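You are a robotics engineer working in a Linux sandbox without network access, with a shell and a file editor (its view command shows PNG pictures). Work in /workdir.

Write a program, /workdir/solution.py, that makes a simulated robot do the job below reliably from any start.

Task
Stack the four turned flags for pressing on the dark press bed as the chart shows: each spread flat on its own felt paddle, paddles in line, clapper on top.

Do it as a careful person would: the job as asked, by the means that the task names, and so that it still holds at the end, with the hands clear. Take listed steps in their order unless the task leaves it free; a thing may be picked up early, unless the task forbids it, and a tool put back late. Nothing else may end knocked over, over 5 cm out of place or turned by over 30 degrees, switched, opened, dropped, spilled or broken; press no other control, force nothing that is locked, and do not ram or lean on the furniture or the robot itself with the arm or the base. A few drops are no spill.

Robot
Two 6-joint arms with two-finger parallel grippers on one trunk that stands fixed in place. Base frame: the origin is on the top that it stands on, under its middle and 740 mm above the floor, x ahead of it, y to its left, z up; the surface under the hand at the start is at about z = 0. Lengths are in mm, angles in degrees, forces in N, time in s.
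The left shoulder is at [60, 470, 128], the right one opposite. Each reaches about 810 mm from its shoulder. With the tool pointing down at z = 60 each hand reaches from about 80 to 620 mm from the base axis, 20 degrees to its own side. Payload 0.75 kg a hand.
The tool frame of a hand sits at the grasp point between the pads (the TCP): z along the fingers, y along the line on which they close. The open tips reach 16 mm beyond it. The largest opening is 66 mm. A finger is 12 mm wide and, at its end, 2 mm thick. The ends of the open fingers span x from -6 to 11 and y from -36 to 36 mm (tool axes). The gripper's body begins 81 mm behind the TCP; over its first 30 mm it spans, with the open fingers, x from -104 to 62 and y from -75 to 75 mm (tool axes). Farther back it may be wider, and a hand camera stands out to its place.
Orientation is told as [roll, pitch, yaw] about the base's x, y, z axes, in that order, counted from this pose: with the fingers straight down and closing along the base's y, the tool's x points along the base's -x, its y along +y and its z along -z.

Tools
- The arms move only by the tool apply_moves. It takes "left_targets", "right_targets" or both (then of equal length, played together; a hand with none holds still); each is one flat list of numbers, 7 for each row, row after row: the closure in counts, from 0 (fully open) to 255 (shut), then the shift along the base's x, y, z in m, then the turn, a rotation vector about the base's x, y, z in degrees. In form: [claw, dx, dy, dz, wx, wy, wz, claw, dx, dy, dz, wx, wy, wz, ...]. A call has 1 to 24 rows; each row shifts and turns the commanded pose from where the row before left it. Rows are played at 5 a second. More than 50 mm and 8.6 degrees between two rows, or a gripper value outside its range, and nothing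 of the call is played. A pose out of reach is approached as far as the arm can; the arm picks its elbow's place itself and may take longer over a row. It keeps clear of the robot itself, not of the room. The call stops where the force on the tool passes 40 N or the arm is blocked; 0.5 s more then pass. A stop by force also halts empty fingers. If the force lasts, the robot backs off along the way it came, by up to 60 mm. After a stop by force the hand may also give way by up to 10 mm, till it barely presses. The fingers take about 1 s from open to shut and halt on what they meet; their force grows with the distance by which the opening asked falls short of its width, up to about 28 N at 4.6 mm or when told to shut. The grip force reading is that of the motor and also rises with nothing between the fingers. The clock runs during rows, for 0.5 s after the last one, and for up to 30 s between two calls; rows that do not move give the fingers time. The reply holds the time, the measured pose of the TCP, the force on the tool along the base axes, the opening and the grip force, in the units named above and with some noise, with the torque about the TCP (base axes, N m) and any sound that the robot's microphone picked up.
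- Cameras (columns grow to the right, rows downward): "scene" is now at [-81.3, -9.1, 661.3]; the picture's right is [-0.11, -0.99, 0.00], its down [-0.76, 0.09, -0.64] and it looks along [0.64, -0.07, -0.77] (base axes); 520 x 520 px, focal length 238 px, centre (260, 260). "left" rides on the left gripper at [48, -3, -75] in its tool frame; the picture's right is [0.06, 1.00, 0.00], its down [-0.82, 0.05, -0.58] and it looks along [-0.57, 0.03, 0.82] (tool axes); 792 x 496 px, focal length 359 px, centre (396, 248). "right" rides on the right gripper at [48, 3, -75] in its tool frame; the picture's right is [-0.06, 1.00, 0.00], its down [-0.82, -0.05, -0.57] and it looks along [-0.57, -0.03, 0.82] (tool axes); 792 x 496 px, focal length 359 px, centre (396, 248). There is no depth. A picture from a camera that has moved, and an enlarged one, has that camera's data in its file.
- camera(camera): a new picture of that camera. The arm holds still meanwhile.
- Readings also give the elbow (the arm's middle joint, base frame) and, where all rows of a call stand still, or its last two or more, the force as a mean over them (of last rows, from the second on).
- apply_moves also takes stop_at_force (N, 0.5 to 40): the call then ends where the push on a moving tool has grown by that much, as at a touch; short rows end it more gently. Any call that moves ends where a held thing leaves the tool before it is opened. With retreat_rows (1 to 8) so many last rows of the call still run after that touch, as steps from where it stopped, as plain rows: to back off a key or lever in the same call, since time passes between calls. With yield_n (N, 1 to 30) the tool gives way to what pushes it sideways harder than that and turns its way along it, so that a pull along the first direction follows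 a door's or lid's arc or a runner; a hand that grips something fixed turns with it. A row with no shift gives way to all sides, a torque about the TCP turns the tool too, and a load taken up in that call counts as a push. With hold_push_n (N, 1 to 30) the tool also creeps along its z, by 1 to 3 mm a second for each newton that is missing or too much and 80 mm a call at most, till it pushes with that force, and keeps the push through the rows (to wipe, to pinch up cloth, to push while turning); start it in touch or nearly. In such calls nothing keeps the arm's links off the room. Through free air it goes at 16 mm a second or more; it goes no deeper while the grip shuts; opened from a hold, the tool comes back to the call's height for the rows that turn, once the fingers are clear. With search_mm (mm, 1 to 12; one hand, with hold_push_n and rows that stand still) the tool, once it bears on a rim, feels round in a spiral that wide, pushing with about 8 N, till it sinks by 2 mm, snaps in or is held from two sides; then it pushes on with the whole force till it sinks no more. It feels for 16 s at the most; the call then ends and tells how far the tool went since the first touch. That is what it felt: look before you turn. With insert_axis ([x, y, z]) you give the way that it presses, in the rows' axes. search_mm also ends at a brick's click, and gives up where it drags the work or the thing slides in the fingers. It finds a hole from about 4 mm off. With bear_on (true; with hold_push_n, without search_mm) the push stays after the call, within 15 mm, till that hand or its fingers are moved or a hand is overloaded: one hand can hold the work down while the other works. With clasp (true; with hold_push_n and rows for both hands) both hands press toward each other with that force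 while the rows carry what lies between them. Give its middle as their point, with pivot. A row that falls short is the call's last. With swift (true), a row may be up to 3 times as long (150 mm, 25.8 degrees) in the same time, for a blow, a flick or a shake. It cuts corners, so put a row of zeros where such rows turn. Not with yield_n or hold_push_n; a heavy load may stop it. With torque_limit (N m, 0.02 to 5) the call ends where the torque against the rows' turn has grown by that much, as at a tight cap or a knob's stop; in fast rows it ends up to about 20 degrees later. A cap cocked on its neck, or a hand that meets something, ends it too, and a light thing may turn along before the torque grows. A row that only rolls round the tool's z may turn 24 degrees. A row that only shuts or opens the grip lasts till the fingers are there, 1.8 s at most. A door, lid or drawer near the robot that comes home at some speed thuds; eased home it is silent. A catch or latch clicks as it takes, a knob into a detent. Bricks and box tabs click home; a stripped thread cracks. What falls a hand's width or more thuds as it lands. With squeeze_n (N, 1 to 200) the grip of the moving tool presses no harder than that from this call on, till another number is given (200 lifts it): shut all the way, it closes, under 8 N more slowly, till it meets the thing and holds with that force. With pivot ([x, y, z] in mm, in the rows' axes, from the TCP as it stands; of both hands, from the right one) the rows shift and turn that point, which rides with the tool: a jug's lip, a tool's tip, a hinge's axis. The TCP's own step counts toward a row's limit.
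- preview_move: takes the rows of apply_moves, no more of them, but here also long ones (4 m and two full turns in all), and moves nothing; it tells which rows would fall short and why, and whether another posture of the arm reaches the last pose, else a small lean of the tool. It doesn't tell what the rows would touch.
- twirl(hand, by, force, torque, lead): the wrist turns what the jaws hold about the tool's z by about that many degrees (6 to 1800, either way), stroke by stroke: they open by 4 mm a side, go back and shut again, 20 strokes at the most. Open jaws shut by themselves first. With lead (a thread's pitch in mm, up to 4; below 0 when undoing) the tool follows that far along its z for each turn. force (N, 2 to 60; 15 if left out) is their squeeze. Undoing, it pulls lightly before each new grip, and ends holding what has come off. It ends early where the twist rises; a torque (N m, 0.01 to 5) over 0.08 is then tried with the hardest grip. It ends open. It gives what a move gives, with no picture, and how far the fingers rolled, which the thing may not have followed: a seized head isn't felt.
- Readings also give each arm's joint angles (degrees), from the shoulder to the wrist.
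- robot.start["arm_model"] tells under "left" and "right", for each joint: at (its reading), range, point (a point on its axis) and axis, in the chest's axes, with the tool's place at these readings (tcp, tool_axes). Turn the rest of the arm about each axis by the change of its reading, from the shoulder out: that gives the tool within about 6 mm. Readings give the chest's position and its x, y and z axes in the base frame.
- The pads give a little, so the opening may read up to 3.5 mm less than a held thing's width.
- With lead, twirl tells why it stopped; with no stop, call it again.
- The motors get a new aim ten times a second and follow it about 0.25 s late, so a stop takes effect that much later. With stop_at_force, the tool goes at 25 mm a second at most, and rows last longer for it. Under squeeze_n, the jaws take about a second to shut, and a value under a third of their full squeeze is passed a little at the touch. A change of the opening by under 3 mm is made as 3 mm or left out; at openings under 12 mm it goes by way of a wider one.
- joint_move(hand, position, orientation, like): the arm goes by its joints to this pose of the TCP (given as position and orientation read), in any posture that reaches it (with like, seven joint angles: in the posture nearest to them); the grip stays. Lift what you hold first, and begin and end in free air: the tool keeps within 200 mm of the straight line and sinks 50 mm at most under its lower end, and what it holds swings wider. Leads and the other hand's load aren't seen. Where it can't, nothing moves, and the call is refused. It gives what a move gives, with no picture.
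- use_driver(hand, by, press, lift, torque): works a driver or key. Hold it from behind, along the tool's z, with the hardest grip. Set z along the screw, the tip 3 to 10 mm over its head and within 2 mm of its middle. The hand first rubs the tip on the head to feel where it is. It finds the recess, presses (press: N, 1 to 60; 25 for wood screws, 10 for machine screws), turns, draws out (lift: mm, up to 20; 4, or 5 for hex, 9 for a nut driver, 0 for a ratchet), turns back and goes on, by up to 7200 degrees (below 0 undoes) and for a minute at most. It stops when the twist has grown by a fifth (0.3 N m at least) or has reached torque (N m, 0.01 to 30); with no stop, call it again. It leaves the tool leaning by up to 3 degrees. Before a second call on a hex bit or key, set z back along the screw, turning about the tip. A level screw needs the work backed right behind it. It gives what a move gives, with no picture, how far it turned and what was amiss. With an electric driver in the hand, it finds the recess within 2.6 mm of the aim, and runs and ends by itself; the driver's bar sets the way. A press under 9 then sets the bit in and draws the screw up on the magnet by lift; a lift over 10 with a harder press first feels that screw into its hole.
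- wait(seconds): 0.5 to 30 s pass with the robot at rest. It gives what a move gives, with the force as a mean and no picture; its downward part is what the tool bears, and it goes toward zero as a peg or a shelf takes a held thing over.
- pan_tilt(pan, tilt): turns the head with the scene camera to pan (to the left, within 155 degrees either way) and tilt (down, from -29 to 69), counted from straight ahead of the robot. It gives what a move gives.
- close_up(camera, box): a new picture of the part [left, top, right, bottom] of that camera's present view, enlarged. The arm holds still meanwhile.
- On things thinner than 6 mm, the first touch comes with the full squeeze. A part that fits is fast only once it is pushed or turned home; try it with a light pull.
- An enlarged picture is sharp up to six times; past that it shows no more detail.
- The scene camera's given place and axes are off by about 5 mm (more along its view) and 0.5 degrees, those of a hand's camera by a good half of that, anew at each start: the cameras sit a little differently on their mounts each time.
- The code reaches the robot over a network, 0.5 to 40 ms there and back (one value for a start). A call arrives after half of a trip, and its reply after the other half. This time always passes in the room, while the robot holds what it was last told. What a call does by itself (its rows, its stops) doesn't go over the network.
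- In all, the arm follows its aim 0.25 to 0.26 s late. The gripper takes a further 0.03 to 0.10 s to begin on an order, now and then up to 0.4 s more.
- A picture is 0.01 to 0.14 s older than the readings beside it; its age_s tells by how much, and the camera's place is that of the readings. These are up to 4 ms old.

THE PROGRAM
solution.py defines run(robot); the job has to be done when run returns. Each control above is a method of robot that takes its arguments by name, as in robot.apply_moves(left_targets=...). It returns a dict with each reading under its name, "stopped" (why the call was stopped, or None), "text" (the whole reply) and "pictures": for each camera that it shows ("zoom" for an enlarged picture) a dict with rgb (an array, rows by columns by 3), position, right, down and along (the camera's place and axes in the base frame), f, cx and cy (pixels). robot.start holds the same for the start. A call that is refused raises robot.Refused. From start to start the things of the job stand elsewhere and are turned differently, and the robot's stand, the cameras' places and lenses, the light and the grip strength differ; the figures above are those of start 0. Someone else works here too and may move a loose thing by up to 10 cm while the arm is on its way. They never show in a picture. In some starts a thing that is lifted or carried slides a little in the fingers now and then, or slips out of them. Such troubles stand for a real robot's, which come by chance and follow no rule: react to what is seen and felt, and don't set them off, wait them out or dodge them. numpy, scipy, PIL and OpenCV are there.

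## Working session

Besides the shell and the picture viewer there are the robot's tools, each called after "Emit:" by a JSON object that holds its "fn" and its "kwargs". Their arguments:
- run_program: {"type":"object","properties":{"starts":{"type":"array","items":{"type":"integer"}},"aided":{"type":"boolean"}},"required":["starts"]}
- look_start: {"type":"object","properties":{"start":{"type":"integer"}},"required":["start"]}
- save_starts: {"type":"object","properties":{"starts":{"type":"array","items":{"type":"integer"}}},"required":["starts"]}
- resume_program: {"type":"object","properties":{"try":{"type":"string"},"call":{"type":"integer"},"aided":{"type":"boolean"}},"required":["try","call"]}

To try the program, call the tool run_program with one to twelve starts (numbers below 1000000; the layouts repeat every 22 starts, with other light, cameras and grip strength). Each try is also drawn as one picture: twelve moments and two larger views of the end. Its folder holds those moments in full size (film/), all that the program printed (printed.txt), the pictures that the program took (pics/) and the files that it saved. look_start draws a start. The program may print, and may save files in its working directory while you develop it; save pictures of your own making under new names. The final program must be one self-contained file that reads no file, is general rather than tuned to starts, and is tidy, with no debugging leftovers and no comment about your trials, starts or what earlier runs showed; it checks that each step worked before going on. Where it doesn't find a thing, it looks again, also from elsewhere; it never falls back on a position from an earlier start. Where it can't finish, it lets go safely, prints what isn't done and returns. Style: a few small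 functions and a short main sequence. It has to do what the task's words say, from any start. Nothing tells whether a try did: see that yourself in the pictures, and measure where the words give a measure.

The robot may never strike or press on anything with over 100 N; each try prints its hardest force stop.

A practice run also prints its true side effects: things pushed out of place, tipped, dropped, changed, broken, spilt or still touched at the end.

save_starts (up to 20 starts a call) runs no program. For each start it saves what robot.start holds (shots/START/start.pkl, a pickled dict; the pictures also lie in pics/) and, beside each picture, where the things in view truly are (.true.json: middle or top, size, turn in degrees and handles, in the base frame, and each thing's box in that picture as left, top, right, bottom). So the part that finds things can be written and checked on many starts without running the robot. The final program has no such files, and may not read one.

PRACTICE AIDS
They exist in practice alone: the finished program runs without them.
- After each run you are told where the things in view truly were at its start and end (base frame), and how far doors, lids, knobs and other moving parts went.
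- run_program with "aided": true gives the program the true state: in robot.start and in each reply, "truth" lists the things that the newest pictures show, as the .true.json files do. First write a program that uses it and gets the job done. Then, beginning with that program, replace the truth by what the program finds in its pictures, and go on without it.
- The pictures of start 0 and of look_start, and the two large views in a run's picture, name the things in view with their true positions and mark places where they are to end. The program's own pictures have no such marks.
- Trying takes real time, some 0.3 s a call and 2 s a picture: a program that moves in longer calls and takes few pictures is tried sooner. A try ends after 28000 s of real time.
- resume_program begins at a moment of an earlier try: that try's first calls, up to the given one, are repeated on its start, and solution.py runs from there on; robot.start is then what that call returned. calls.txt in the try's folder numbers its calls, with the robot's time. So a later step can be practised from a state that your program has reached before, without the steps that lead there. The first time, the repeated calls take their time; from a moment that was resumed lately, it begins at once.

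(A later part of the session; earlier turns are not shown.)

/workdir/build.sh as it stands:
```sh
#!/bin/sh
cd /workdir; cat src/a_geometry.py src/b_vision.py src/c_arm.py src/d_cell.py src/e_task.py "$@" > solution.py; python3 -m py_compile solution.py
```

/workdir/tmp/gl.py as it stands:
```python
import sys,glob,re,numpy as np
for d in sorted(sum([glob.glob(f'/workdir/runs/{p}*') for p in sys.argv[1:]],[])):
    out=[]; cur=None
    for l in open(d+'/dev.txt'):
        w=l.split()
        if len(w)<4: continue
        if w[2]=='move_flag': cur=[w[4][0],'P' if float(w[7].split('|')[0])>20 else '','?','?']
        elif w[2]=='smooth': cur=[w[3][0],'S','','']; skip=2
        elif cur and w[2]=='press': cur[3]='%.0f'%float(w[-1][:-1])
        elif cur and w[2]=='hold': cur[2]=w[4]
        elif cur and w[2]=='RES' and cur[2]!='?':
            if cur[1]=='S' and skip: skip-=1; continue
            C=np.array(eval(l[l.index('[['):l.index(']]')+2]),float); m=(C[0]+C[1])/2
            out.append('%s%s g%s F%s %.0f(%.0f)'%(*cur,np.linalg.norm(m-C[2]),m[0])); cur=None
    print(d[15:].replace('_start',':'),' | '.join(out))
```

Emit:
{"fn": "run_program", "kwargs": {"starts": [20,21,1003,2017,3041,4066,5088,6105,7130,8152]}}

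```text
start 20: the program ran to its end; ended at 418 s after 332 calls; force stops 0; side effects: none; picture: runs/054_start20/film.png
truly, at the start (base frame, mm): felt paddle middle [264.0, -62.0, 19.0], turned -91.0 degrees; felt paddle middle [266.0, 68.0, 19.0], turned -91.0 degrees; felt paddle middle [268.0, 198.0, 19.0], turned -91.0 degrees; felt paddle middle [237.0, 364.0, 19.0], turned 25.0 degrees; turned deer flag middle [394.0, -505.0, 1.0], its own corners [[420.0, -543.0, 1.0], [420.0, -467.0, 1.0], [320.0, -505.0, 1.0], [320.0, -505.0, 1.0]], 100% lying open; turned holly flag middle [267.0, -396.0, 1.0], its own corners [[291.0, -435.0, 1.0], [294.0, -360.0, 1.0], [193.0, -393.0, 0.0], [193.0, -393.0, 0.0]], 100% lying open; turned star flag middle [395.0, -394.0, 1.0], its own corners [[422.0, -432.0, 1.0], [420.0, -356.0, 1.0], [322.0, -394.0, 0.0], [322.0, -394.0, 0.0]], 100% lying open; turned forest flag middle [259.0, -521.0, 1.0], its own corners [[272.0, -565.0, 1.0], [295.0, -493.0, 1.0], [189.0, -500.0, 0.0], [189.0, -500.0, 0.0]], 100% lying open; wooden clapper middle [430.0, 1.0, 40.0], turned -1.0 degrees; dark press bed middle [316.0, -328.0, 23.0], turned 163.0 degrees
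truly, at the end (base frame, mm): felt paddle middle [309.0, -297.0, 42.0], turned -100.0 degrees; felt paddle middle [310.0, -297.0, 55.0], turned -100.0 degrees; felt paddle middle [309.0, -296.0, 68.0], turned -100.0 degrees; felt paddle middle [307.0, -295.0, 81.0], turned -100.0 degrees; wooden clapper middle [330.0, -296.0, 116.0], turned 80.0 degrees; dark press bed middle [317.0, -295.0, 23.0], turned 169.0 degrees
The stack is complete.

start 21: the program ran to its end; ended at 405 s after 336 calls; force stops 0; side effects: none; picture: runs/054_start21/film.png
truly, at the start (base frame, mm): felt paddle middle [282.0, -53.0, 19.0], turned -89.0 degrees; felt paddle middle [280.0, 77.0, 19.0], turned -89.0 degrees; felt paddle middle [278.0, 207.0, 19.0], turned -89.0 degrees; felt paddle middle [271.0, 371.0, 19.0], turned 33.0 degrees; turned deer flag middle [394.0, -505.0, 1.0], its own corners [[420.0, -543.0, 1.0], [420.0, -467.0, 1.0], [320.0, -505.0, 1.0], [320.0, -505.0, 1.0]], 100% lying open; turned holly flag middle [267.0, -396.0, 1.0], its own corners [[291.0, -435.0, 1.0], [294.0, -360.0, 1.0], [194.0, -393.0, 0.0], [194.0, -393.0, 0.0]], 100% lying open; turned star flag middle [395.0, -394.0, 1.0], its own corners [[422.0, -432.0, 1.0], [421.0, -356.0, 1.0], [322.0, -394.0, 0.0], [322.0, -394.0, 0.0]], 100% lying open; turned forest flag middle [259.0, -521.0, 1.0], its own corners [[272.0, -564.0, 1.0], [296.0, -493.0, 1.0], [189.0, -499.0, 0.0], [189.0, -499.0, 0.0]], 100% lying open; wooden clapper middle [431.0, 189.0, 40.0], turned -3.0 degrees; dark press bed middle [357.0, -228.0, 24.0], turned 171.0 degrees; blue project board middle [341.0, 43.0, 6.0], turned -89.0 degrees; pressing chart middle [627.0, 23.0, 133.0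], turned -90.0 degrees
truly, at the end (base frame, mm): felt paddle middle [350.0, -228.0, 43.0], turned -99.0 degrees; felt paddle middle [350.0, -226.0, 56.0], turned -98.0 degrees; felt paddle middle [350.0, -225.0, 69.0], turned -98.0 degrees; felt paddle middle [349.0, -224.0, 82.0], turned -98.0 degrees; wooden clapper middle [367.0, -226.0, 117.0], turned -98.0 degrees; dark press bed middle [357.0, -228.0, 24.0], turned 171.0 degrees
Looking again: the paddle has slipped out of the fingers
The stack is complete.

start 1003: the program ran to its end; ended at 122 s after 79 calls; force stops 0; side effects: none; picture: runs/054_start1003/film.png
truly, at the start (base frame, mm): felt paddle middle [290.0, -62.0, 19.0], turned -90.0 degrees; felt paddle middle [291.0, 68.0, 19.0], turned -90.0 degrees; felt paddle middle [321.0, 220.0, 19.0], turned 94.0 degrees; felt paddle middle [251.0, 384.0, 19.0], turned -108.0 degrees; turned deer flag middle [394.0, -505.0, 1.0], its own corners [[420.0, -543.0, 1.0], [420.0, -467.0, 1.0], [320.0, -505.0, 1.0], [320.0, -505.0, 1.0]], 100% lying open; turned holly flag middle [267.0, -396.0, 1.0], its own corners [[291.0, -435.0, 1.0], [294.0, -360.0, 1.0], [193.0, -393.0, 0.0], [193.0, -393.0, 0.0]], 100% lying open; turned star flag middle [395.0, -394.0, 1.0], its own corners [[422.0, -432.0, 1.0], [420.0, -356.0, 1.0], [322.0, -394.0, 0.0], [322.0, -394.0, 0.0]], 100% lying open; turned forest flag middle [259.0, -521.0, 1.0], its own corners [[272.0, -565.0, 1.0], [295.0, -493.0, 1.0], [189.0, -500.0, 0.0], [189.0, -500.0, 0.0]], 100% lying open; wooden clapper middle [452.0, 55.0, 40.0], turned -161.0 degrees; dark press bed middle [364.0, -302.0, 23.0], turned 177.0 degrees
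truly, at the end (base frame, mm): felt paddle middle [351.0, -264.0, 42.0], turned -90.0 degrees; felt paddle middle [289.0, 83.0, 19.0], turned -90.0 degrees; felt paddle middle [321.0, 237.0, 19.0], turned 94.0 degrees; felt paddle middle [252.0, 400.0, 19.0], turned -108.0 degrees; turned deer flag middle [391.0, -266.0, 49.0], its own corners [[417.0, -302.0, 47.0], [417.0, -230.0, 48.0], [321.0, -267.0, 49.0], [321.0, -267.0, 49.0]], 100% lying open; turned holly flag middle [267.0, -396.0, 1.0], its own corners [[291.0, -435.0, 1.0], [294.0, -360.0, 1.0], [193.0, -393.0, 0.0], [193.0, -393.0, 0.0]], 100% lying open; turned star flag middle [395.0, -394.0, 1.0], its own corners [[422.0, -432.0, 1.0], [420.0, -356.0, 1.0], [322.0, -394.0, 0.0], [322.0, -394.0, 0.0]], 100% lying open; turned forest flag middle [259.0, -521.0, 1.0], its own corners [[272.0, -565.0, 1.0], [295.0, -493.0, 1.0], [189.0, -500.0, 0.0], [189.0, -500.0, 0.0]], 100% lying open; wooden clapper middle [452.0, 71.0, 40.0], turned -161.0 degrees; dark press bed middle [358.0, -264.0, 23.0], turned 180.0 degrees; blue project board middle [351.0, 49.0, 6.0], turned -90.0 degrees; pressing chart middle [625.0, 50.0, 133.0], turned -90.0 degrees
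Looking again: the right arm was stopped: stopped in row 5 (right hand): the held thing left the tool; the commanded pose is now the measured one
Looking again: the right arm can't reach [207.  84. 148.]
Looking again: the right arm can't reach [207.  84. 148.]
Looking again: the right arm can't reach [207.  84. 148.]
Looking again: the right arm can't reach [207.  84. 148.]
Looking again: the right arm can't reach [207.  84. 148.]
Looking again: the right arm can't reach [207.  84. 148.]
Looking again: the right arm can't reach [207.  84. 148.]
Looking again: the right arm can't reach [207.  84. 148.]
Looking again: the right arm can't reach [207.  84. 148.]
Looking again: the right arm can't reach [207.  84. 148.]
Looking again: the right arm can't reach [207.  84. 148.]
Looking again: the right arm can't reach [207.  84. 148.]
Looking again: the right arm can't reach [207.  84. 148.]
Looking again: the right arm can't reach [207.  84. 148.]
Looking again: the right arm can't reach [207.  84. 148.]
Not stacked: paddle, holly, paddle, star, paddle, forest, clapper

start 2017: the program ran to its end; ended at 427 s after 326 calls; force stops 0; side effects: none; picture: runs/054_start2017/film.png
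truly, at the start (base frame, mm): felt paddle middle [236.0, -48.0, 19.0], turned -87.0 degrees; felt paddle middle [271.0, 86.0, 19.0], turned -92.0 degrees; felt paddle middle [276.0, 216.0, 19.0], turned -92.0 degrees; felt paddle middle [292.0, 377.0, 19.0], turned 39.0 degrees; turned deer flag middle [394.0, -505.0, 1.0], its own corners [[420.0, -543.0, 1.0], [420.0, -467.0, 1.0], [320.0, -505.0, 1.0], [320.0, -505.0, 1.0]], 100% lying open; turned holly flag middle [267.0, -396.0, 1.0], its own corners [[291.0, -435.0, 1.0], [294.0, -360.0, 1.0], [194.0, -393.0, 0.0], [194.0, -393.0, 0.0]], 100% lying open; turned star flag middle [395.0, -394.0, 1.0], its own corners [[422.0, -432.0, 1.0], [421.0, -356.0, 1.0], [322.0, -394.0, 0.0], [322.0, -394.0, 0.0]], 100% lying open; turned forest flag middle [259.0, -521.0, 1.0], its own corners [[272.0, -564.0, 1.0], [296.0, -493.0, 1.0], [189.0, -499.0, 0.0], [189.0, -499.0, 0.0]], 100% lying open; wooden clapper middle [434.0, 15.0, 40.0], turned -2.0 degrees; dark press bed middle [312.0, -268.0, 24.0], turned -69.0 degrees; blue project board middle [330.0, 49.0, 6.0], turned -92.0 degrees; pressing chart middle [617.0, 91.0, 133.0], turned -90.0 degrees
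truly, at the end (base frame, mm): felt paddle middle [291.0, -230.0, 43.0], turned -69.0 degrees; felt paddle middle [289.0, -231.0, 56.0], turned -69.0 degrees; felt paddle middle [288.0, -230.0, 69.0], turned -69.0 degrees; felt paddle middle [288.0, -229.0, 82.0], turned -68.0 degrees; turned forest flag middle [329.0, -213.0, 88.0], its own corners [[369.0, -235.0, 89.0], [336.0, -168.0, 88.0], [264.0, -245.0, 88.0], [264.0, -245.0, 88.0]], 100% lying open; wooden clapper middle [298.0, -221.0, 117.0], turned -68.0 degrees; dark press bed middle [299.0, -229.0, 24.0], turned -69.0 degrees
Looking again: the bed is not where it seemed to be
The stack is complete.

start 3041: the program ran to its end; ended at 443 s after 370 calls; force stops 0; side effects: none; picture: runs/054_start3041/film.png
truly, at the start (base frame, mm): felt paddle middle [283.0, -87.0, 19.0], turned -111.0 degrees; felt paddle middle [286.0, 65.0, 19.0], turned -90.0 degrees; felt paddle middle [287.0, 195.0, 19.0], turned -90.0 degrees; felt paddle middle [287.0, 325.0, 19.0], turned -90.0 degrees; turned deer flag middle [394.0, -505.0, 1.0], its own corners [[420.0, -543.0, 1.0], [420.0, -467.0, 1.0], [320.0, -505.0, 1.0], [320.0, -505.0, 1.0]], 100% lying open; turned holly flag middle [267.0, -396.0, 1.0], its own corners [[291.0, -435.0, 1.0], [294.0, -360.0, 1.0], [193.0, -393.0, 0.0], [193.0, -393.0, 0.0]], 100% lying open; turned star flag middle [395.0, -394.0, 1.0], its own corners [[422.0, -432.0, 1.0], [420.0, -356.0, 1.0], [322.0, -394.0, 0.0], [322.0, -394.0, 0.0]], 100% lying open; turned forest flag middle [259.0, -521.0, 1.0], its own corners [[272.0, -565.0, 1.0], [295.0, -493.0, 1.0], [189.0, -500.0, 0.0], [189.0, -500.0, 0.0]], 100% lying open; wooden clapper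 middle [451.0, 56.0, 40.0], turned -101.0 degrees; dark press bed middle [311.0, -313.0, 23.0], turned -87.0 degrees
truly, at the end (base frame, mm): felt paddle middle [305.0, -290.0, 42.0], turned -90.0 degrees; felt paddle middle [305.0, -291.0, 55.0], turned -90.0 degrees; felt paddle middle [304.0, -291.0, 68.0], turned -90.0 degrees; felt paddle middle [305.0, -291.0, 81.0], turned -90.0 degrees; wooden clapper middle [320.0, -291.0, 116.0], turned 91.0 degrees; dark press bed middle [314.0, -284.0, 23.0], turned -90.0 degrees
The stack is complete.

start 4066: the program ran to its end; ended at 427 s after 350 calls; force stops 0; side effects: none; picture: runs/054_start4066/film.png
truly, at the start (base frame, mm): felt paddle middle [273.0, -59.0, 19.0], turned -88.0 degrees; felt paddle middle [198.0, 92.0, 19.0], turned -91.0 degrees; felt paddle middle [266.0, 201.0, 19.0], turned -88.0 degrees; felt paddle middle [262.0, 331.0, 19.0], turned -88.0 degrees; turned deer flag middle [394.0, -505.0, 1.0], its own corners [[420.0, -543.0, 1.0], [420.0, -467.0, 1.0], [320.0, -505.0, 1.0], [320.0, -505.0, 1.0]], 100% lying open; turned holly flag middle [267.0, -396.0, 1.0], its own corners [[291.0, -435.0, 1.0], [294.0, -360.0, 1.0], [194.0, -393.0, 0.0], [194.0, -393.0, 0.0]], 100% lying open; turned star flag middle [395.0, -394.0, 1.0], its own corners [[422.0, -432.0, 1.0], [421.0, -356.0, 1.0], [322.0, -394.0, 0.0], [322.0, -394.0, 0.0]], 100% lying open; turned forest flag middle [259.0, -521.0, 1.0], its own corners [[272.0, -564.0, 1.0], [296.0, -493.0, 1.0], [189.0, -499.0, 0.0], [189.0, -499.0, 0.0]], 100% lying open; wooden clapper middle [436.0, 11.0, 40.0], turned 2.0 degrees; dark press bed middle [322.0, -312.0, 23.0], turned -103.0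 degrees
truly, at the end (base frame, mm): felt paddle middle [308.0, -283.0, 42.0], turned -95.0 degrees; felt paddle middle [307.0, -283.0, 55.0], turned -96.0 degrees; felt paddle middle [306.0, -281.0, 68.0], turned -95.0 degrees; felt paddle middle [305.0, -280.0, 81.0], turned -95.0 degrees; wooden clapper middle [324.0, -280.0, 116.0], turned 85.0 degrees; dark press bed middle [318.0, -278.0, 23.0], turned -95.0 degrees
The stack is complete.

start 5088: the program ran to its end; ended at 449 s after 340 calls; force stops 1, the hardest at 49 N; side effects: none; picture: runs/054_start5088/film.png
truly, at the start (base frame, mm): felt paddle middle [276.0, -53.0, 19.0], turned -90.0 degrees; felt paddle middle [277.0, 77.0, 19.0], turned -90.0 degrees; felt paddle middle [251.0, 212.0, 19.0], turned -99.0 degrees; felt paddle middle [283.0, 382.0, 19.0], turned -10.0 degrees; turned deer flag middle [394.0, -505.0, 1.0], its own corners [[420.0, -543.0, 1.0], [420.0, -467.0, 1.0], [320.0, -505.0, 1.0], [320.0, -505.0, 1.0]], 100% lying open; turned holly flag middle [267.0, -396.0, 1.0], its own corners [[291.0, -435.0, 1.0], [294.0, -360.0, 1.0], [194.0, -393.0, 0.0], [194.0, -393.0, 0.0]], 100% lying open; turned star flag middle [395.0, -394.0, 1.0], its own corners [[422.0, -432.0, 1.0], [421.0, -356.0, 1.0], [322.0, -394.0, 0.0], [322.0, -394.0, 0.0]], 100% lying open; turned forest flag middle [259.0, -521.0, 1.0], its own corners [[272.0, -564.0, 1.0], [296.0, -493.0, 1.0], [189.0, -499.0, 0.0], [189.0, -499.0, 0.0]], 100% lying open; wooden clapper middle [441.0, 12.0, 40.0], turned 0.0 degrees; dark press bed middle [321.0, -282.0, 24.0], turned 159.0 degrees
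truly, at the end (base frame, mm): felt paddle middle [327.0, -239.0, 43.0], turned -111.0 degrees; felt paddle middle [327.0, -238.0, 56.0], turned -111.0 degrees; felt paddle middle [327.0, -236.0, 69.0], turned -111.0 degrees; felt paddle middle [327.0, -234.0, 82.0], turned -111.0 degrees; wooden clapper middle [350.0, -239.0, 117.0], turned 69.0 degrees; dark press bed middle [335.0, -242.0, 24.0], turned 159.0 degrees
Looking again: the right arm was stopped: stopped in row 3 (right hand): the force on the tool passed its limit at 49 N (the readings are from after the stop); the commanded pose is now the measured one
The stack is complete.

start 6105: the program ran to its end; ended at 1096 s after 595 calls; force stops 0; side effects: none; picture: runs/054_start6105/film.png
truly, at the start (base frame, mm): felt paddle middle [282.0, -35.0, 19.0], turned -90.0 degrees; felt paddle middle [281.0, 95.0, 19.0], turned -90.0 degrees; felt paddle middle [280.0, 225.0, 19.0], turned -90.0 degrees; felt paddle middle [266.0, 403.0, 19.0], turned 99.0 degrees; turned deer flag middle [394.0, -505.0, 1.0], its own corners [[420.0, -543.0, 1.0], [420.0, -467.0, 1.0], [320.0, -505.0, 1.0], [320.0, -505.0, 1.0]], 100% lying open; turned holly flag middle [267.0, -396.0, 1.0], its own corners [[291.0, -435.0, 1.0], [294.0, -360.0, 1.0], [193.0, -393.0, 0.0], [193.0, -393.0, 0.0]], 100% lying open; turned star flag middle [395.0, -394.0, 1.0], its own corners [[422.0, -432.0, 1.0], [420.0, -356.0, 1.0], [322.0, -394.0, 0.0], [322.0, -394.0, 0.0]], 100% lying open; turned forest flag middle [259.0, -521.0, 1.0], its own corners [[272.0, -565.0, 1.0], [295.0, -493.0, 1.0], [189.0, -500.0, 0.0], [189.0, -500.0, 0.0]], 100% lying open; wooden clapper middle [444.0, 132.0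, 40.0], turned -2.0 degrees; dark press bed middle [319.0, -247.0, 24.0], turned -101.0 degrees; blue project board middle [341.0, 60.0, 6.0], turned -90.0 degrees; pressing chart middle [625.0, 95.0, 133.0], turned -92.0 degrees
truly, at the end (base frame, mm): felt paddle middle [315.0, -244.0, 43.0], turned -101.0 degrees; felt paddle middle [313.0, -244.0, 56.0], turned -101.0 degrees; felt paddle middle [312.0, -242.0, 69.0], turned -101.0 degrees; felt paddle middle [313.0, -240.0, 82.0], turned -101.0 degrees; turned forest flag middle [356.0, -240.0, 98.0], its own corners [[376.0, -217.0, 104.0], [336.0, -214.0, 89.0], [370.0, -300.0, 89.0], [370.0, -300.0, 89.0]], 72% lying open; wooden clapper middle [444.0, 132.0, 40.0], turned -2.0 degrees; dark press bed middle [319.0, -247.0, 24.0], turned -101.0 degrees
Looking again: the forest is not where it was
Looking again: no forest is to be seen
Looking again: no forest is to be seen
Looking again: no forest is to be seen
Looking again: no forest is to be seen
Looking again: no forest is to be seen
Looking again: no forest is to be seen
Looking again: no forest is to be seen
Looking again: no forest is to be seen
Looking again: no forest is to be seen
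Looking again: no forest is to be seen
Looking again: no forest is to be seen
Looking again: no forest is to be seen
Looking again: no forest is to be seen
Looking again: no forest is to be seen
Not stacked: forest, clapper

start 7130: the program ran to its end; ended at 374 s after 319 calls; force stops 0; side effects: none; picture: runs/054_start7130/film.png
truly, at the start (base frame, mm): felt paddle middle [210.0, -53.0, 19.0], turned 84.0 degrees; felt paddle middle [281.0, 72.0, 19.0], turned -91.0 degrees; felt paddle middle [258.0, 206.0, 19.0], turned -77.0 degrees; felt paddle middle [218.0, 374.0, 19.0], turned -81.0 degrees; turned deer flag middle [394.0, -505.0, 1.0], its own corners [[420.0, -543.0, 1.0], [420.0, -467.0, 1.0], [320.0, -505.0, 1.0], [320.0, -505.0, 1.0]], 100% lying open; turned holly flag middle [267.0, -396.0, 1.0], its own corners [[291.0, -435.0, 1.0], [294.0, -360.0, 1.0], [193.0, -393.0, 0.0], [193.0, -393.0, 0.0]], 100% lying open; turned star flag middle [395.0, -394.0, 1.0], its own corners [[422.0, -432.0, 1.0], [420.0, -356.0, 1.0], [322.0, -394.0, 0.0], [322.0, -394.0, 0.0]], 100% lying open; turned forest flag middle [259.0, -521.0, 1.0], its own corners [[272.0, -565.0, 1.0], [295.0, -493.0, 1.0], [189.0, -500.0, 0.0], [189.0, -500.0, 0.0]], 100% lying open; wooden clapper middle [445.0, 3.0, 40.0], turned -1.0 degrees; dark press bed middle [326.0, -260.0, 24.0], turned 49.0 degrees
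truly, at the end (base frame, mm): felt paddle middle [325.0, -257.0, 43.0], turned -131.0 degrees; felt paddle middle [325.0, -255.0, 56.0], turned -131.0 degrees; felt paddle middle [322.0, -251.0, 69.0], turned -131.0 degrees; felt paddle middle [322.0, -248.0, 82.0], turned -131.0 degrees; turned forest flag middle [361.0, -279.0, 88.0], its own corners [[353.0, -324.0, 88.0], [406.0, -271.0, 88.0], [309.0, -229.0, 88.0], [309.0, -229.0, 88.0]], 100% lying open; wooden clapper middle [341.0, -260.0, 117.0], turned 49.0 degrees; dark press bed middle [326.0, -260.0, 24.0], turned 49.0 degrees
The stack is complete.

start 8152: the program ran to its end; ended at 481 s after 403 calls; force stops 0; side effects: none; picture: runs/054_start8152/film.png
truly, at the start (base frame, mm): felt paddle middle [278.0, -59.0, 19.0], turned -89.0 degrees; felt paddle middle [275.0, 71.0, 19.0], turned -89.0 degrees; felt paddle middle [273.0, 201.0, 19.0], turned -89.0 degrees; felt paddle middle [245.0, 357.0, 19.0], turned -55.0 degrees; turned deer flag middle [394.0, -505.0, 1.0], its own corners [[420.0, -543.0, 1.0], [420.0, -467.0, 1.0], [320.0, -505.0, 1.0], [320.0, -505.0, 1.0]], 100% lying open; turned holly flag middle [267.0, -396.0, 1.0], its own corners [[291.0, -435.0, 1.0], [294.0, -360.0, 1.0], [194.0, -393.0, 0.0], [194.0, -393.0, 0.0]], 100% lying open; turned star flag middle [395.0, -394.0, 1.0], its own corners [[422.0, -432.0, 1.0], [421.0, -356.0, 1.0], [322.0, -394.0, 0.0], [322.0, -394.0, 0.0]], 100% lying open; turned forest flag middle [259.0, -521.0, 1.0], its own corners [[272.0, -564.0, 1.0], [296.0, -493.0, 1.0], [189.0, -499.0, 0.0], [189.0, -499.0, 0.0]], 100% lying open; wooden clapper middle [433.0, 92.0, 40.0], turned 85.0 degrees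; dark press bed middle [312.0, -238.0, 24.0], turned -89.0 degrees; blue project board middle [336.0, 38.0, 6.0], turned -89.0 degrees; pressing chart middle [627.0, 69.0, 133.0], turned -90.0 degrees
truly, at the end (base frame, mm): felt paddle middle [303.0, -238.0, 43.0], turned -88.0 degrees; felt paddle middle [305.0, -240.0, 56.0], turned -88.0 degrees; felt paddle middle [305.0, -239.0, 69.0], turned -88.0 degrees; felt paddle middle [303.0, -240.0, 82.0], turned -87.0 degrees; turned forest flag middle [347.0, -238.0, 88.0], its own corners [[376.0, -272.0, 88.0], [369.0, -198.0, 88.0], [275.0, -247.0, 88.0], [275.0, -247.0, 88.0]], 100% lying open; wooden clapper middle [320.0, -239.0, 117.0], turned -87.0 degrees; dark press bed middle [312.0, -238.0, 24.0], turned -89.0 degrees
Looking again: the paddle is not where it was
The star flag doesn't come to lie quite flat.
The stack is complete.
```

```bash
cd /workdir && tail -8 runs/054_start1003/calls.txt | cut -c1-260; ls runs/054_start6105/pics | wc -l; ls runs/054_start6105/pics | sed -n '150,175p' | tr '\n' ' '; ./build.sh dev/hook.py
```

```text
72 113.9 s camera
73 115.2 s apply_moves
74 116.2 s apply_moves
75 116.9 s apply_moves
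76 117.6 s apply_moves
77 118.7 s apply_moves
78 120.6 s apply_moves
79 122.4 s apply_moves
446
307_right.png 313_right.json 313_right.png 315_right.json 315_right.png 317_right.json 317_right.png 327_right.json 327_right.png 329_right.json 329_right.png 336_right.json 336_right.png 338_right.json 338_right.png 340_right.json 340_right.png 342_right.json 342_right.png 344_right.json 344_right.png 353_right.json 353_right.png 356_right.json 356_right.png 362_right.json 
```

Emit:
{"fn": "run_program", "kwargs": {"starts": [1003,6105,8152,5088], "aided": true}}

```text
start 1003: the program ran to its end; ended at 520 s after 386 calls; force stops 0; side effects: none; picture: runs/055_start1003/film.png
truly, at the start (base frame, mm): felt paddle middle [290.0, -62.0, 19.0], turned -90.0 degrees; felt paddle middle [291.0, 68.0, 19.0], turned -90.0 degrees; felt paddle middle [321.0, 220.0, 19.0], turned 94.0 degrees; felt paddle middle [251.0, 384.0, 19.0], turned -108.0 degrees; turned deer flag middle [394.0, -505.0, 1.0], its own corners [[420.0, -543.0, 1.0], [420.0, -467.0, 1.0], [320.0, -505.0, 1.0], [320.0, -505.0, 1.0]], 100% lying open; turned holly flag middle [267.0, -396.0, 1.0], its own corners [[291.0, -435.0, 1.0], [294.0, -360.0, 1.0], [193.0, -393.0, 0.0], [193.0, -393.0, 0.0]], 100% lying open; turned star flag middle [395.0, -394.0, 1.0], its own corners [[422.0, -432.0, 1.0], [420.0, -356.0, 1.0], [322.0, -394.0, 0.0], [322.0, -394.0, 0.0]], 100% lying open; turned forest flag middle [259.0, -521.0, 1.0], its own corners [[272.0, -565.0, 1.0], [295.0, -493.0, 1.0], [189.0, -500.0, 0.0], [189.0, -500.0, 0.0]], 100% lying open; wooden clapper middle [452.0, 55.0, 40.0], turned -161.0 degrees; dark press bed middle [364.0, -302.0, 23.0], turned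 177.0 degrees
truly, at the end (base frame, mm): felt paddle middle [350.0, -272.0, 42.0], turned -90.0 degrees; felt paddle middle [350.0, -273.0, 55.0], turned -90.0 degrees; felt paddle middle [350.0, -273.0, 68.0], turned -90.0 degrees; felt paddle middle [348.0, -272.0, 81.0], turned -88.0 degrees; wooden clapper middle [369.0, -271.0, 116.0], turned 92.0 degrees; dark press bed middle [359.0, -272.0, 23.0], turned 180.0 degrees
Looking again: the left arm was stopped: stopped in row 4 (left hand): the held thing left the tool; the commanded pose is now the measured one
The stack is complete.

start 6105: the program ran to its end; ended at 476 s after 380 calls; force stops 0; side effects: none; picture: runs/055_start6105/film.png
truly, at the start (base frame, mm): felt paddle middle [282.0, -35.0, 19.0], turned -90.0 degrees; felt paddle middle [281.0, 95.0, 19.0], turned -90.0 degrees; felt paddle middle [280.0, 225.0, 19.0], turned -90.0 degrees; felt paddle middle [266.0, 403.0, 19.0], turned 99.0 degrees; turned deer flag middle [394.0, -505.0, 1.0], its own corners [[420.0, -543.0, 1.0], [420.0, -467.0, 1.0], [320.0, -505.0, 1.0], [320.0, -505.0, 1.0]], 100% lying open; turned holly flag middle [267.0, -396.0, 1.0], its own corners [[291.0, -435.0, 1.0], [294.0, -360.0, 1.0], [193.0, -393.0, 0.0], [193.0, -393.0, 0.0]], 100% lying open; turned star flag middle [395.0, -394.0, 1.0], its own corners [[422.0, -432.0, 1.0], [420.0, -356.0, 1.0], [322.0, -394.0, 0.0], [322.0, -394.0, 0.0]], 100% lying open; turned forest flag middle [259.0, -521.0, 1.0], its own corners [[272.0, -565.0, 1.0], [295.0, -493.0, 1.0], [189.0, -500.0, 0.0], [189.0, -500.0, 0.0]], 100% lying open; wooden clapper middle [444.0, 132.0, 40.0], turned -2.0 degrees; dark press bed middle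 [319.0, -247.0, 24.0], turned -101.0 degrees; blue project board middle [341.0, 60.0, 6.0], turned -90.0 degrees; pressing chart middle [625.0, 95.0, 133.0], turned -92.0 degrees
truly, at the end (base frame, mm): felt paddle middle [313.0, -246.0, 43.0], turned -101.0 degrees; felt paddle middle [313.0, -245.0, 56.0], turned -100.0 degrees; felt paddle middle [315.0, -243.0, 69.0], turned -100.0 degrees; felt paddle middle [314.0, -243.0, 82.0], turned -100.0 degrees; turned forest flag middle [374.0, -250.0, 89.0], its own corners [[384.0, -290.0, 88.0], [398.0, -217.0, 88.0], [309.0, -239.0, 89.0], [309.0, -239.0, 89.0]], 96% lying open; wooden clapper middle [333.0, -244.0, 118.0], turned -99.0 degrees; dark press bed middle [320.0, -247.0, 24.0], turned -101.0 degrees
Looking again: the clapper has slipped out of the fingers
Looking again: the fingers didn't get hold of the clapper
The stack is complete.

start 8152: the program ran to its end; ended at 275 s after 183 calls; force stops 0; side effects: none; picture: runs/055_start8152/film.png
truly, at the start (base frame, mm): felt paddle middle [278.0, -59.0, 19.0], turned -89.0 degrees; felt paddle middle [275.0, 71.0, 19.0], turned -89.0 degrees; felt paddle middle [273.0, 201.0, 19.0], turned -89.0 degrees; felt paddle middle [245.0, 357.0, 19.0], turned -55.0 degrees; turned deer flag middle [394.0, -505.0, 1.0], its own corners [[420.0, -543.0, 1.0], [420.0, -467.0, 1.0], [320.0, -505.0, 1.0], [320.0, -505.0, 1.0]], 100% lying open; turned holly flag middle [267.0, -396.0, 1.0], its own corners [[291.0, -435.0, 1.0], [294.0, -360.0, 1.0], [194.0, -393.0, 0.0], [194.0, -393.0, 0.0]], 100% lying open; turned star flag middle [395.0, -394.0, 1.0], its own corners [[422.0, -432.0, 1.0], [421.0, -356.0, 1.0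], [322.0, -394.0, 0.0], [322.0, -394.0, 0.0]], 100% lying open; turned forest flag middle [259.0, -521.0, 1.0], its own corners [[272.0, -564.0, 1.0], [296.0, -493.0, 1.0], [189.0, -499.0, 0.0], [189.0, -499.0, 0.0]], 100% lying open; wooden clapper middle [433.0, 92.0, 40.0], turned 85.0 degrees; dark press bed middle [312.0, -238.0, 24.0], turned -89.0 degrees; blue project board middle [336.0, 38.0, 6.0], turned -89.0 degrees; pressing chart middle [627.0, 69.0, 133.0], turned -90.0 degrees
truly, at the end (base frame, mm): felt paddle middle [301.0, -240.0, 43.0], turned -89.0 degrees; felt paddle middle [297.0, -246.0, 56.0], turned -93.0 degrees; felt paddle middle [273.0, 201.0, 19.0], turned -89.0 degrees; felt paddle middle [245.0, 357.0, 19.0], turned -55.0 degrees; turned holly flag middle [267.0, -396.0, 1.0], its own corners [[291.0, -435.0, 1.0], [294.0, -360.0, 1.0], [194.0, -393.0, 0.0], [194.0, -393.0, 0.0]], 100% lying open; turned star flag middle [395.0, -394.0, 1.0], its own corners [[422.0, -432.0, 1.0], [421.0, -356.0, 1.0], [322.0, -394.0, 0.0], [322.0, -394.0, 0.0]], 100% lying open; turned forest flag middle [259.0, -521.0, 1.0], its own corners [[272.0, -564.0, 1.0], [296.0, -493.0, 1.0], [189.0, -499.0, 0.0], [189.0, -499.0, 0.0]], 100% lying open; wooden clapper middle [433.0, 92.0, 40.0], turned 85.0 degrees; dark press bed middle [312.0, -238.0, 24.0], turned -89.0 degrees
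Looking again: the paddle is not where it was
Looking again: the paddle is not where it was
Looking again: the paddle is not where it was
Looking again: the paddle is not where it was
Looking again: the paddle is not where it was
Looking again: the paddle is not where it was
Looking again: the paddle is not where it was
Looking again: the paddle is not where it was
Not stacked: paddle, holly, paddle, star, paddle, forest, clapper

start 5088: the program ran to its end; ended at 382 s after 302 calls; force stops 0; side effects: none; picture: runs/055_start5088/film.png
truly, at the start (base frame, mm): felt paddle middle [276.0, -53.0, 19.0], turned -90.0 degrees; felt paddle middle [277.0, 77.0, 19.0], turned -90.0 degrees; felt paddle middle [251.0, 212.0, 19.0], turned -99.0 degrees; felt paddle middle [283.0, 382.0, 19.0], turned -10.0 degrees; turned deer flag middle [394.0, -505.0, 1.0], its own corners [[420.0, -543.0, 1.0], [420.0, -467.0, 1.0], [320.0, -505.0, 1.0], [320.0, -505.0, 1.0]], 100% lying open; turned holly flag middle [267.0, -396.0, 1.0], its own corners [[291.0, -435.0, 1.0], [294.0, -360.0, 1.0], [194.0, -393.0, 0.0], [194.0, -393.0, 0.0]], 100% lying open; turned star flag middle [395.0, -394.0, 1.0], its own corners [[422.0, -432.0, 1.0], [421.0, -356.0, 1.0], [322.0, -394.0, 0.0], [322.0, -394.0, 0.0]], 100% lying open; turned forest flag middle [259.0, -521.0, 1.0], its own corners [[272.0, -564.0, 1.0], [296.0, -493.0, 1.0], [189.0, -499.0, 0.0], [189.0, -499.0, 0.0]], 100% lying open; wooden clapper middle [441.0, 12.0, 40.0], turned 0.0 degrees; dark press bed middle [321.0, -282.0, 24.0], turned 159.0 degrees
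truly, at the end (base frame, mm): felt paddle middle [325.0, -245.0, 43.0], turned -112.0 degrees; felt paddle middle [324.0, -244.0, 56.0], turned -112.0 degrees; felt paddle middle [324.0, -244.0, 69.0], turned -112.0 degrees; felt paddle middle [323.0, -242.0, 82.0], turned -113.0 degrees; wooden clapper middle [344.0, -246.0, 117.0], turned 68.0 degrees; dark press bed middle [333.0, -248.0, 24.0], turned 157.0 degrees
The stack is complete.
```

```bash
cd /workdir && awk '$1>=60 && $1<=145' runs/055_start8152/dev.txt | grep -v "step\|grip change\|   move " | cut -c1-260 | head -50; python3 tmp/gl.py 055
```

```text
62 t85   hold gap 29.2
64 t87   look r [-0.3  0.2 -0.3  0.1 -0.1  0.1] 130/148 paddle 31/31 (304 72 98|1 t0.4) err[10 1 0|0] T0 
66 t91   look r [-0.8 -0.7  1.6 -0.2 -0.   0.1] 165/188 paddle 31/31 (331 -240 101|2 t0.5) err[12 1 -2|-0] T0 
69 t94   look r [-0.4 -0.8 -0.2  0.1 -0.   0.1] 128/146 paddle 31/31 (327 -242 64|0 t0.2) err[10 1 0|0] T0 
76 t100     press (246 -242 67|-0 t0.1) gap 29.2 F [0.8, 0.3, 2.1]
80 t104   look r [ 0.4 -0.9 -0.3  0.3 -0.1 -0.1] 286/311 paddle 148/177 (328 -246 51|-1 t2.6) err[11 -1 0|-0] T3 
80 t104   seated False [-0.1 -4.2  2.3 -0.1 -2.6 -1.7]
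80 t104   seated False [-0.1 -4.2  2.3 -0.1 -2.6 -1.7]
80 t104 pat_down
82 t105   look r [ 1.2 -0.5 -0.3  0.1  0.   0.1] 210/230 paddle 97/100 (329 -246 51|-1 t3.9) err[12 -1 0|-0] T3 
84 t106   look r [ 0.9 -0.1 -0.   0.   0.   0.1] 184/204 paddle 73/74 (329 -246 52|-1 t3.4) err[12 -1 1|-0] T3 
92 t114     press (343 -247 79|-1 t3.7) gap 29.9 F [0.9, 0.3, 8.9]
93 t116     press (343 -247 79|-1 t3.7) gap 29.9 F [1.6, 1.5, 10.1]
96 t119   look r [ 0.5  0.3 -0.3 -0.   0.   0.1] 216/236 paddle 89/99 (328 -247 49|-3 t0.5) err[13 -0 -0|-0] T1 
96 t119   seated False [ 0.3 -5.3  0.   0.   0.  -3.2]
96 t119   seated False [ 0.3 -5.3  0.   0.   0.  -3.2]
96 t119 move_rigid right paddle (328 -247 49|-3 t0.0) grip (-82 0 19|0 t0.0) to (328 -242 49|0 t0.0)
98 t121   look r [-1.1 -0.1 -0.   0.  -0.1  0. ] 293/320 paddle 127/180 (325 -248 48|-3 t0.3) err[10 -1 -1|-0] T1 
100 t122   look r [-0.1 -1.1  0.2  0.1 -0.1  0. ] 207/235 paddle 89/174 (324 -248 49|-3 t0.0) err[9 -1 -0|-0] T1 
100 t122   xx locate the paddle is not where it was
100 t122   xx move_rigid the paddle is not where it was
100 t122   xx add_layer the paddle is not where it was
105 t126 survey stack 2 boa(344 37 -0|1 t0.0) bed(322 -239 12|1 t0.0) pad(328 -242 36|0 t0.0) dee(349 -242 47|6 t0.0) pad(324 -248 49|-3 t0.0) pad(299 202 12|1 t0.0) pad(268 368 12|35 t0.0) cla(442 92 12|175 t0.0) hol(270 -398 -0|-2 t0.1) sta(398 -395 0|1 t0.0
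105 t126   seated False [-3.1 -5.9  0.   0.   0.  -3.4]
105 t126 inspect paddle
107 t140   look r [ 2.2  0.5 -0.3 -0.2  0.  -0. ] 282/298 paddle 136/174 (326 -248 48|-3 t0.3) err[11 -1 -1|-0] T1 
107 t140   seated False [-1.9 -6.1  0.   0.   0.  -3.3]
107 t140   seated False [-1.9 -6.1  0.   0.   0.  -3.3]
107 t140 move_rigid right paddle (326 -248 49|-3 t0.0) grip (-82 0 19|0 t0.0) to (328 -242 49|0 t0.0)
109 t141   look r [-1.  -0.5  0.1  0.1 -0.1  0.1] 283/299 paddle 134/180 (325 -248 48|-3 t0.3) err[10 -2 -1|-0] T1 
111 t143   look r [-0.3 -1.  -0.   0.1 -0.   0.1] 194/213 paddle 94/172 (324 -248 49|-3 t0.0) err[9 -1 -0|-0] T1 
111 t143   xx locate the paddle is not where it was
111 t143   xx move_rigid the paddle is not where it was
111 t143   xx add_layer the paddle is not where it was
116 t148 survey stack 2 boa(344 37 -0|1 t0.0) bed(322 -240 12|1 t0.0) pad(328 -242 36|0 t0.0) dee(349 -242 47|6 t0.0) pad(324 -248 49|-3 t0.0) pad(299 202 12|1 t0.0) pad(268 368 12|35 t0.0) cla(442 92 12|175 t0.0) hol(270 -398 -0|-2 t0.1) sta(398 -395 0|1 t0.0
116 t148   seated False [-3.1 -6.4  0.   0.   0.  -3.4]
116 t148 inspect paddle
118 t161   look r [ 1.8  0.8 -0.6 -0.2  0.1 -0. ] 276/296 paddle 138/174 (326 -248 48|-3 t0.6) err[11 -1 -1|-0] T1 
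118 t161   seated False [-2.  -6.2  0.   0.   0.  -3.3]
118 t161   seated False [-2.  -6.2  0.   0.   0.  -3.3]
118 t161 move_rigid right paddle (326 -248 49|-3 t0.0) grip (-82 0 19|0 t0.0) to (328 -242 49|0 t0.0)
120 t162   look r [-0.6 -0.6  0.1  0.1 -0.2  0.1] 273/298 paddle 134/180 (325 -248 48|-3 t0.3) err[10 -2 -1|-0] T1 
122 t163   look r [-0.3 -0.9 -0.4  0.1 -0.1  0.1] 192/211 paddle 91/172 (324 -248 49|-3 t0.0) err[9 -2 -0|-0] T1 
122 t163   xx locate the paddle is not where it was
122 t163   xx move_rigid the paddle is not where it was
122 t163   xx add_layer the paddle is not where it was
127 t168 survey stack 2 boa(344 37 -0|1 t0.0) bed(322 -240 12|1 t0.0) pad(328 -242 36|0 t0.0) dee(349 -242 47|6 t0.0) pad(324 -248 49|-3 t0.0) pad(299 202 12|1 t0.0) pad(268 368 12|35 t0.0) cla(442 92 12|175 t0.0) hol(270 -398 -0|-2 t0.1) sta(398 -395 0|1 t0.0
127 t168   seated False [-3.1 -6.5  0.   0.   0.  -3.3]
127 t168 inspect paddle
129 t179   look r [ 2.   0.6 -0.6 -0.1  0.1  0. ] 279/299 paddle 137/174 (326 -248 48|-3 t0.4) err[11 -1 -1|-0] T1 
55:1003 d g2.9 F9 91(52) | h g2.7 F9 96(48) | s g2.9 F8 96(50) | f g2.9 F7 90(48) | fS g F2 94(44)
55:5088 d g7.8 F10 95(50) | h g8.1 F8 85(42) | s g6.7 F8 93(50) | f g8.4 F10 95(50)
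55:6105 d g2.5 F9 87(50) | h g6.5 F9 95(50) | s g2.5 F7 88(46) | f g6.8 F8 76(53) | fS g F4 84(60)
55:8152 d g5.3 F8 84(46)
```

```bash
cd /workdir && cat tmp/show.py; python3 tmp/show.py 055_start8152 2 0.8 80 96 98 100
```

```text
# usage: show.py run cols scale call...
exec(open('/workdir/tmp/common.py').read())
import pickle
run_,cols,sc=sys.argv[1],int(sys.argv[2]),float(sys.argv[3]); L=load(run_); K={k['call']:k for k in pickle.load(open(f'/workdir/runs/{run_}/looks.pkl','rb'))}; ims=[]
for c in sys.argv[4:]:
    raw=c.endswith('r'); c=int(c.strip('r')); P=list(L[c][2]['pictures'].values())[0]; im=P['rgb'].copy()
    if c in K and not raw:
        k=K[c]; v=View(P,k['carrier'],k['mount'])
        for f in moving_parts(k['gap']): v.mask(apply(k['carrier'],f))
        T=[Thing(a,b) for a,b,_,_ in k['things']]
        for t,(_,_,m,s) in zip(T,k['things']): t.matched,t.shown=m,s
        im=draw(v,im,T); cv2.drawContours(im,cv2.findContours(np.uint8(v.clear),cv2.RETR_LIST,cv2.CHAIN_APPROX_SIMPLE)[0],-1,(0,255,0),1)
    im=cv2.resize(im,(int(792*sc),int(496*sc)),interpolation=cv2.INTER_AREA); cv2.putText(im,str(c),(5,20),0,.7,(255,255,0),2); ims.append(im)
ims+=[ims[0]*0]*(-len(ims)%cols)
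save('a.png',np.vstack([np.hstack(ims[i:i+cols]) for i in range(0,len(ims),cols)]))
```

View /workdir/tmp/a.png

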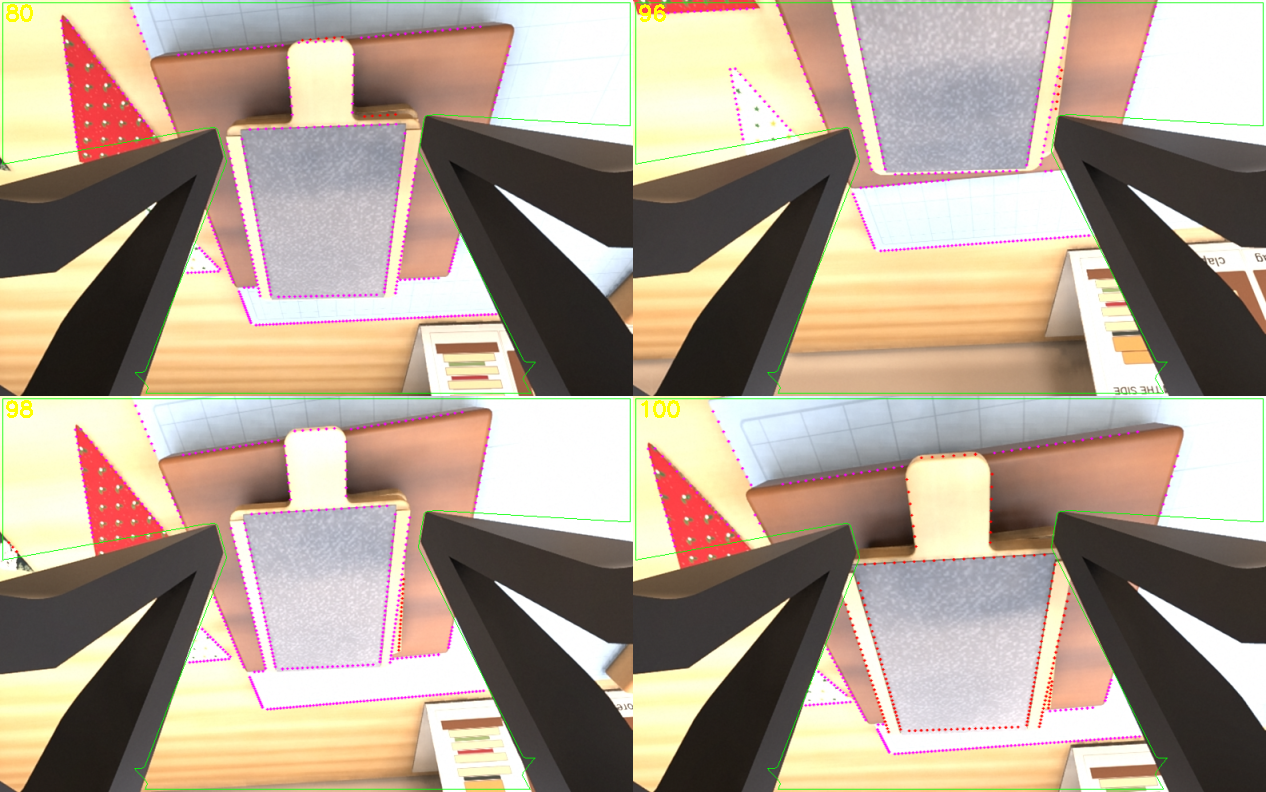

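```bash
cd /workdir && cat > tmp/pics.py <<'EOF'
# raw pictures of any run: pics.py run cols scale call...
import sys,glob,cv2,numpy as np
run,cols,sc=sys.argv[1],int(sys.argv[2]),float(sys.argv[3]); ims=[]
for c in sys.argv[4:]:
    im=cv2.imread(glob.glob(f'/workdir/runs/{run}/pics/{int(c):03d}_*.png')[0]); im=cv2.resize(im,(int(792*sc),int(496*sc)),interpolation=cv2.INTER_AREA); cv2.putText(im,c,(5,20),0,.7,(0,255,255),2); ims.append(im)
ims+=[ims[0]*0]*(-len(ims)%cols)
cv2.imwrite('/workdir/tmp/a.png',np.vstack([np.hstack(ims[i:i+cols]) for i in range(0,len(ims),cols)]))
EOF
ls runs/054_start6105/pics | grep png | awk -F_ '$1>=255 && $1<=420 {printf "%s%s ",$1,substr($2,1,1)}'; echo; ls runs/054_start8152/pics | grep png | awk -F_ '$1>=150 && $1<=300 {printf "%s%s ",$1,substr($2,1,1)}'; echo; grep -A40 "move_flag right forest" runs/055_start6105/dev.txt | grep -v "grip change" | cut -c1-170 | head -42
```

```text
263r 266r 268r 277r 279r 285r 289r 291r 293r 295r 304r 307r 313r 315r 317r 327r 329r 336r 338r 340r 342r 344r 353r 356r 362r 364r 366r 377r 379r 385r 387r 391z 392z 393z 395r 397r 399r 402r 405l 407l 409z 410z 411z 414r 416r 418r 420r 
152z 153z 154z 156r 158r 164r 166r 169r 180r 184z 185z 186z 189r 192r 194r 204r 206r 213r 215r 217r 228r 230r 232r 243r 245r 247r 256r 259r 265r 267r 269r 280r 283l 285l 291l 293l 295l 
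238 t297 move_flag right forest (255 -511 -0|-18 t0.0) grip (10 0 16|90 t0.0) to (347 -241 86|-10 t0.0)
239 t301     move r (264 -514 133|72 t0.0) n1 [-0.6  0.6 -1.   0.4  0.9 -0.1] F [-4.  2. -2.]
240 t302     move r (264 -514 91|72 t0.0) n1 [ 0.2 -0.  -1.4 -0.   0.3 -0.1] F [1. 0. 4.]
241 t302   look r [ 1.9 -2.5  3.5 -0.2  0.2 -0.1] 321/354 forest 63/68 (254 -511 -0|-18 t0.0) err[2 8 0|-1] T 1.0
242 t304     move r (263 -514 41|72 t0.0) n1 [-0.2 -0.2  0.4 -0.2  0.2  0.2] F [1. 0. 3.]
243 t304   look r [ 0.1 -2.2 -0.3 -0.1  0.1  0. ] 235/266 forest 55/60 (253 -511 -0|-18 t0.0) err[1 9 0|-1] T 1.0
246 t306     move r (263 -514 27|72 t0.0) n2 [-0.5 -0.5  0.2 -0.2  0.1  0.2] F [-1. -0.  4.]
247 t308       step (263 -514 22|72 t0.0) [-0.3 -0.   0.6] Fz 3.9
248 t308       step (263 -514 20|72 t0.0) [-0.9  0.  -0.7] Fz 8.9
249 t310     press (264 -514 21|73 t0.2) gap 30.1 F [0.2, -0.1, 11.0]
250 t313     press (264 -514 21|73 t0.2) gap 6.8 F [0.8, -0.1, 7.9]
250 t313   hold gap 6.8
251 t316     move r (264 -514 191|73 t0.2) n1 [ 1.8  0.8 -2.8  0.5  0.1 -0.1] F [ 1. -1. -4.]
252 t316   look r [ 0.3 -2.4  0.3 -0.1 -0.1 -0.1] 246/285 forest 55/60 (251 -513 173|-18 t0.6) err[-12 11 26|-6] T 0.43
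253 t319     move r (293 -231 191|80 t0.2) n1 [-1.8  0.8 -0.7 -0.1 -0.3  0. ] F [-5. -5. -4.]
254 t319   look r [ 0.7 -0.9 -2.5  0.2  0.   0.1] 397/434 forest 55/60 (285 -232 171|-10 t0.2) err[-12 9 27|-6] T 0.41
255 t322     move r (363 -243 126|80 t0.2) n1 [-0.2 -1.3  1.  -0.3 -0.6 -0.2] F [-6. -4. -0.]
256 t324       step (357 -242 115|80 t0.2) [-0.2 -0.   1.9] Fz 1.6
258 t326     move r (358 -242 173|80 t0.3) n1 [-0.4 -0.4  2.2  0.2 -0.2  0.3] F [-0.  1. -4.]
260 t327   look r [-0.4 -2.4 -0.   0.1 -0.   0.1] 553/604 forest 41/66 (357 -236 86|-6 t0.0) err[-3 15 -2|2] T 0.87
260 t327   RES forest [[54, -35, 13], [52, 39, 13], [-23, -1, 14]] 0.87 41/66
260 t327   seated True [10.3  6.2  0.   0.   0.   3.8]
260 t327   length forest 74
260 t327 smooth forest
261 t328     move r (366 -237 177|84 t0.0) n1 [ 1.1  0.  -1.2 -0.   0.2 -0. ] F [-7. -4. -3.]
262 t328   look r [ 0.7 -2.3 -0.2 -0.1  0.  -0. ] 582/630 forest 41/66 (357 -236 86|-6 t0.0) err[-2 15 -2|2] T 0.87
262 t328   RES forest [[54, -35, 13], [52, 39, 13], [-23, -1, 14]] 0.87 41/66
263 t331     move r (367 -237 127|84 t0.0) n1 [ 1.4 -0.1 -1.4 -0.1 -0.2 -0.1] F [1. 1. 3.]
264 t331   look r [ 0.5 -2.3 -0.2  0.  -0.1  0.1] 403/440 forest 39/60 (356 -236 86|-4 t0.0) err[-3 15 -2|4] T 0.87
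264 t331   RES forest [[54, -35, 13], [52, 39, 13], [-23, -1, 14]] 0.87 39/60
266 t333     move r (366 -237 113|86 t0.0) n1 [-0.8  0.7 -0.3 -0.1  0.  -0. ] F [2. 0. 4.]
267 t334       step (366 -237 108|86 t0.0) [-1.2  0.2 -1.2] Fz 4.5
268 t335       step (366 -237 106|86 t0.0) [-1.4  0.3 -1.5] Fz 7.8
269 t336     press (367 -237 107|86 t0.5) gap 19.8 F [0.2, -1.5, 3.8]
271 t339     move r (367 -237 167|86 t0.3) n1 [-1.  -0.6  0.6  0.5 -0.2  0.2] F [ 1.  0. -4.]
273 t340   look r [ 0.5 -1.9 -0.2 -0.2 -0.   0. ] 548/596 forest 61/66 (366 -240 86|-8 t0.0) err[3 9 -2|1] T 0.97
273 t340   RES forest [[60, -34, 13], [60, 40, 13], [-24, 1, 14]] 0.97 61/66
273 t340   seated True [20.7  4.   0.   0.   0.   2.5]
273 t340   length forest 84
```

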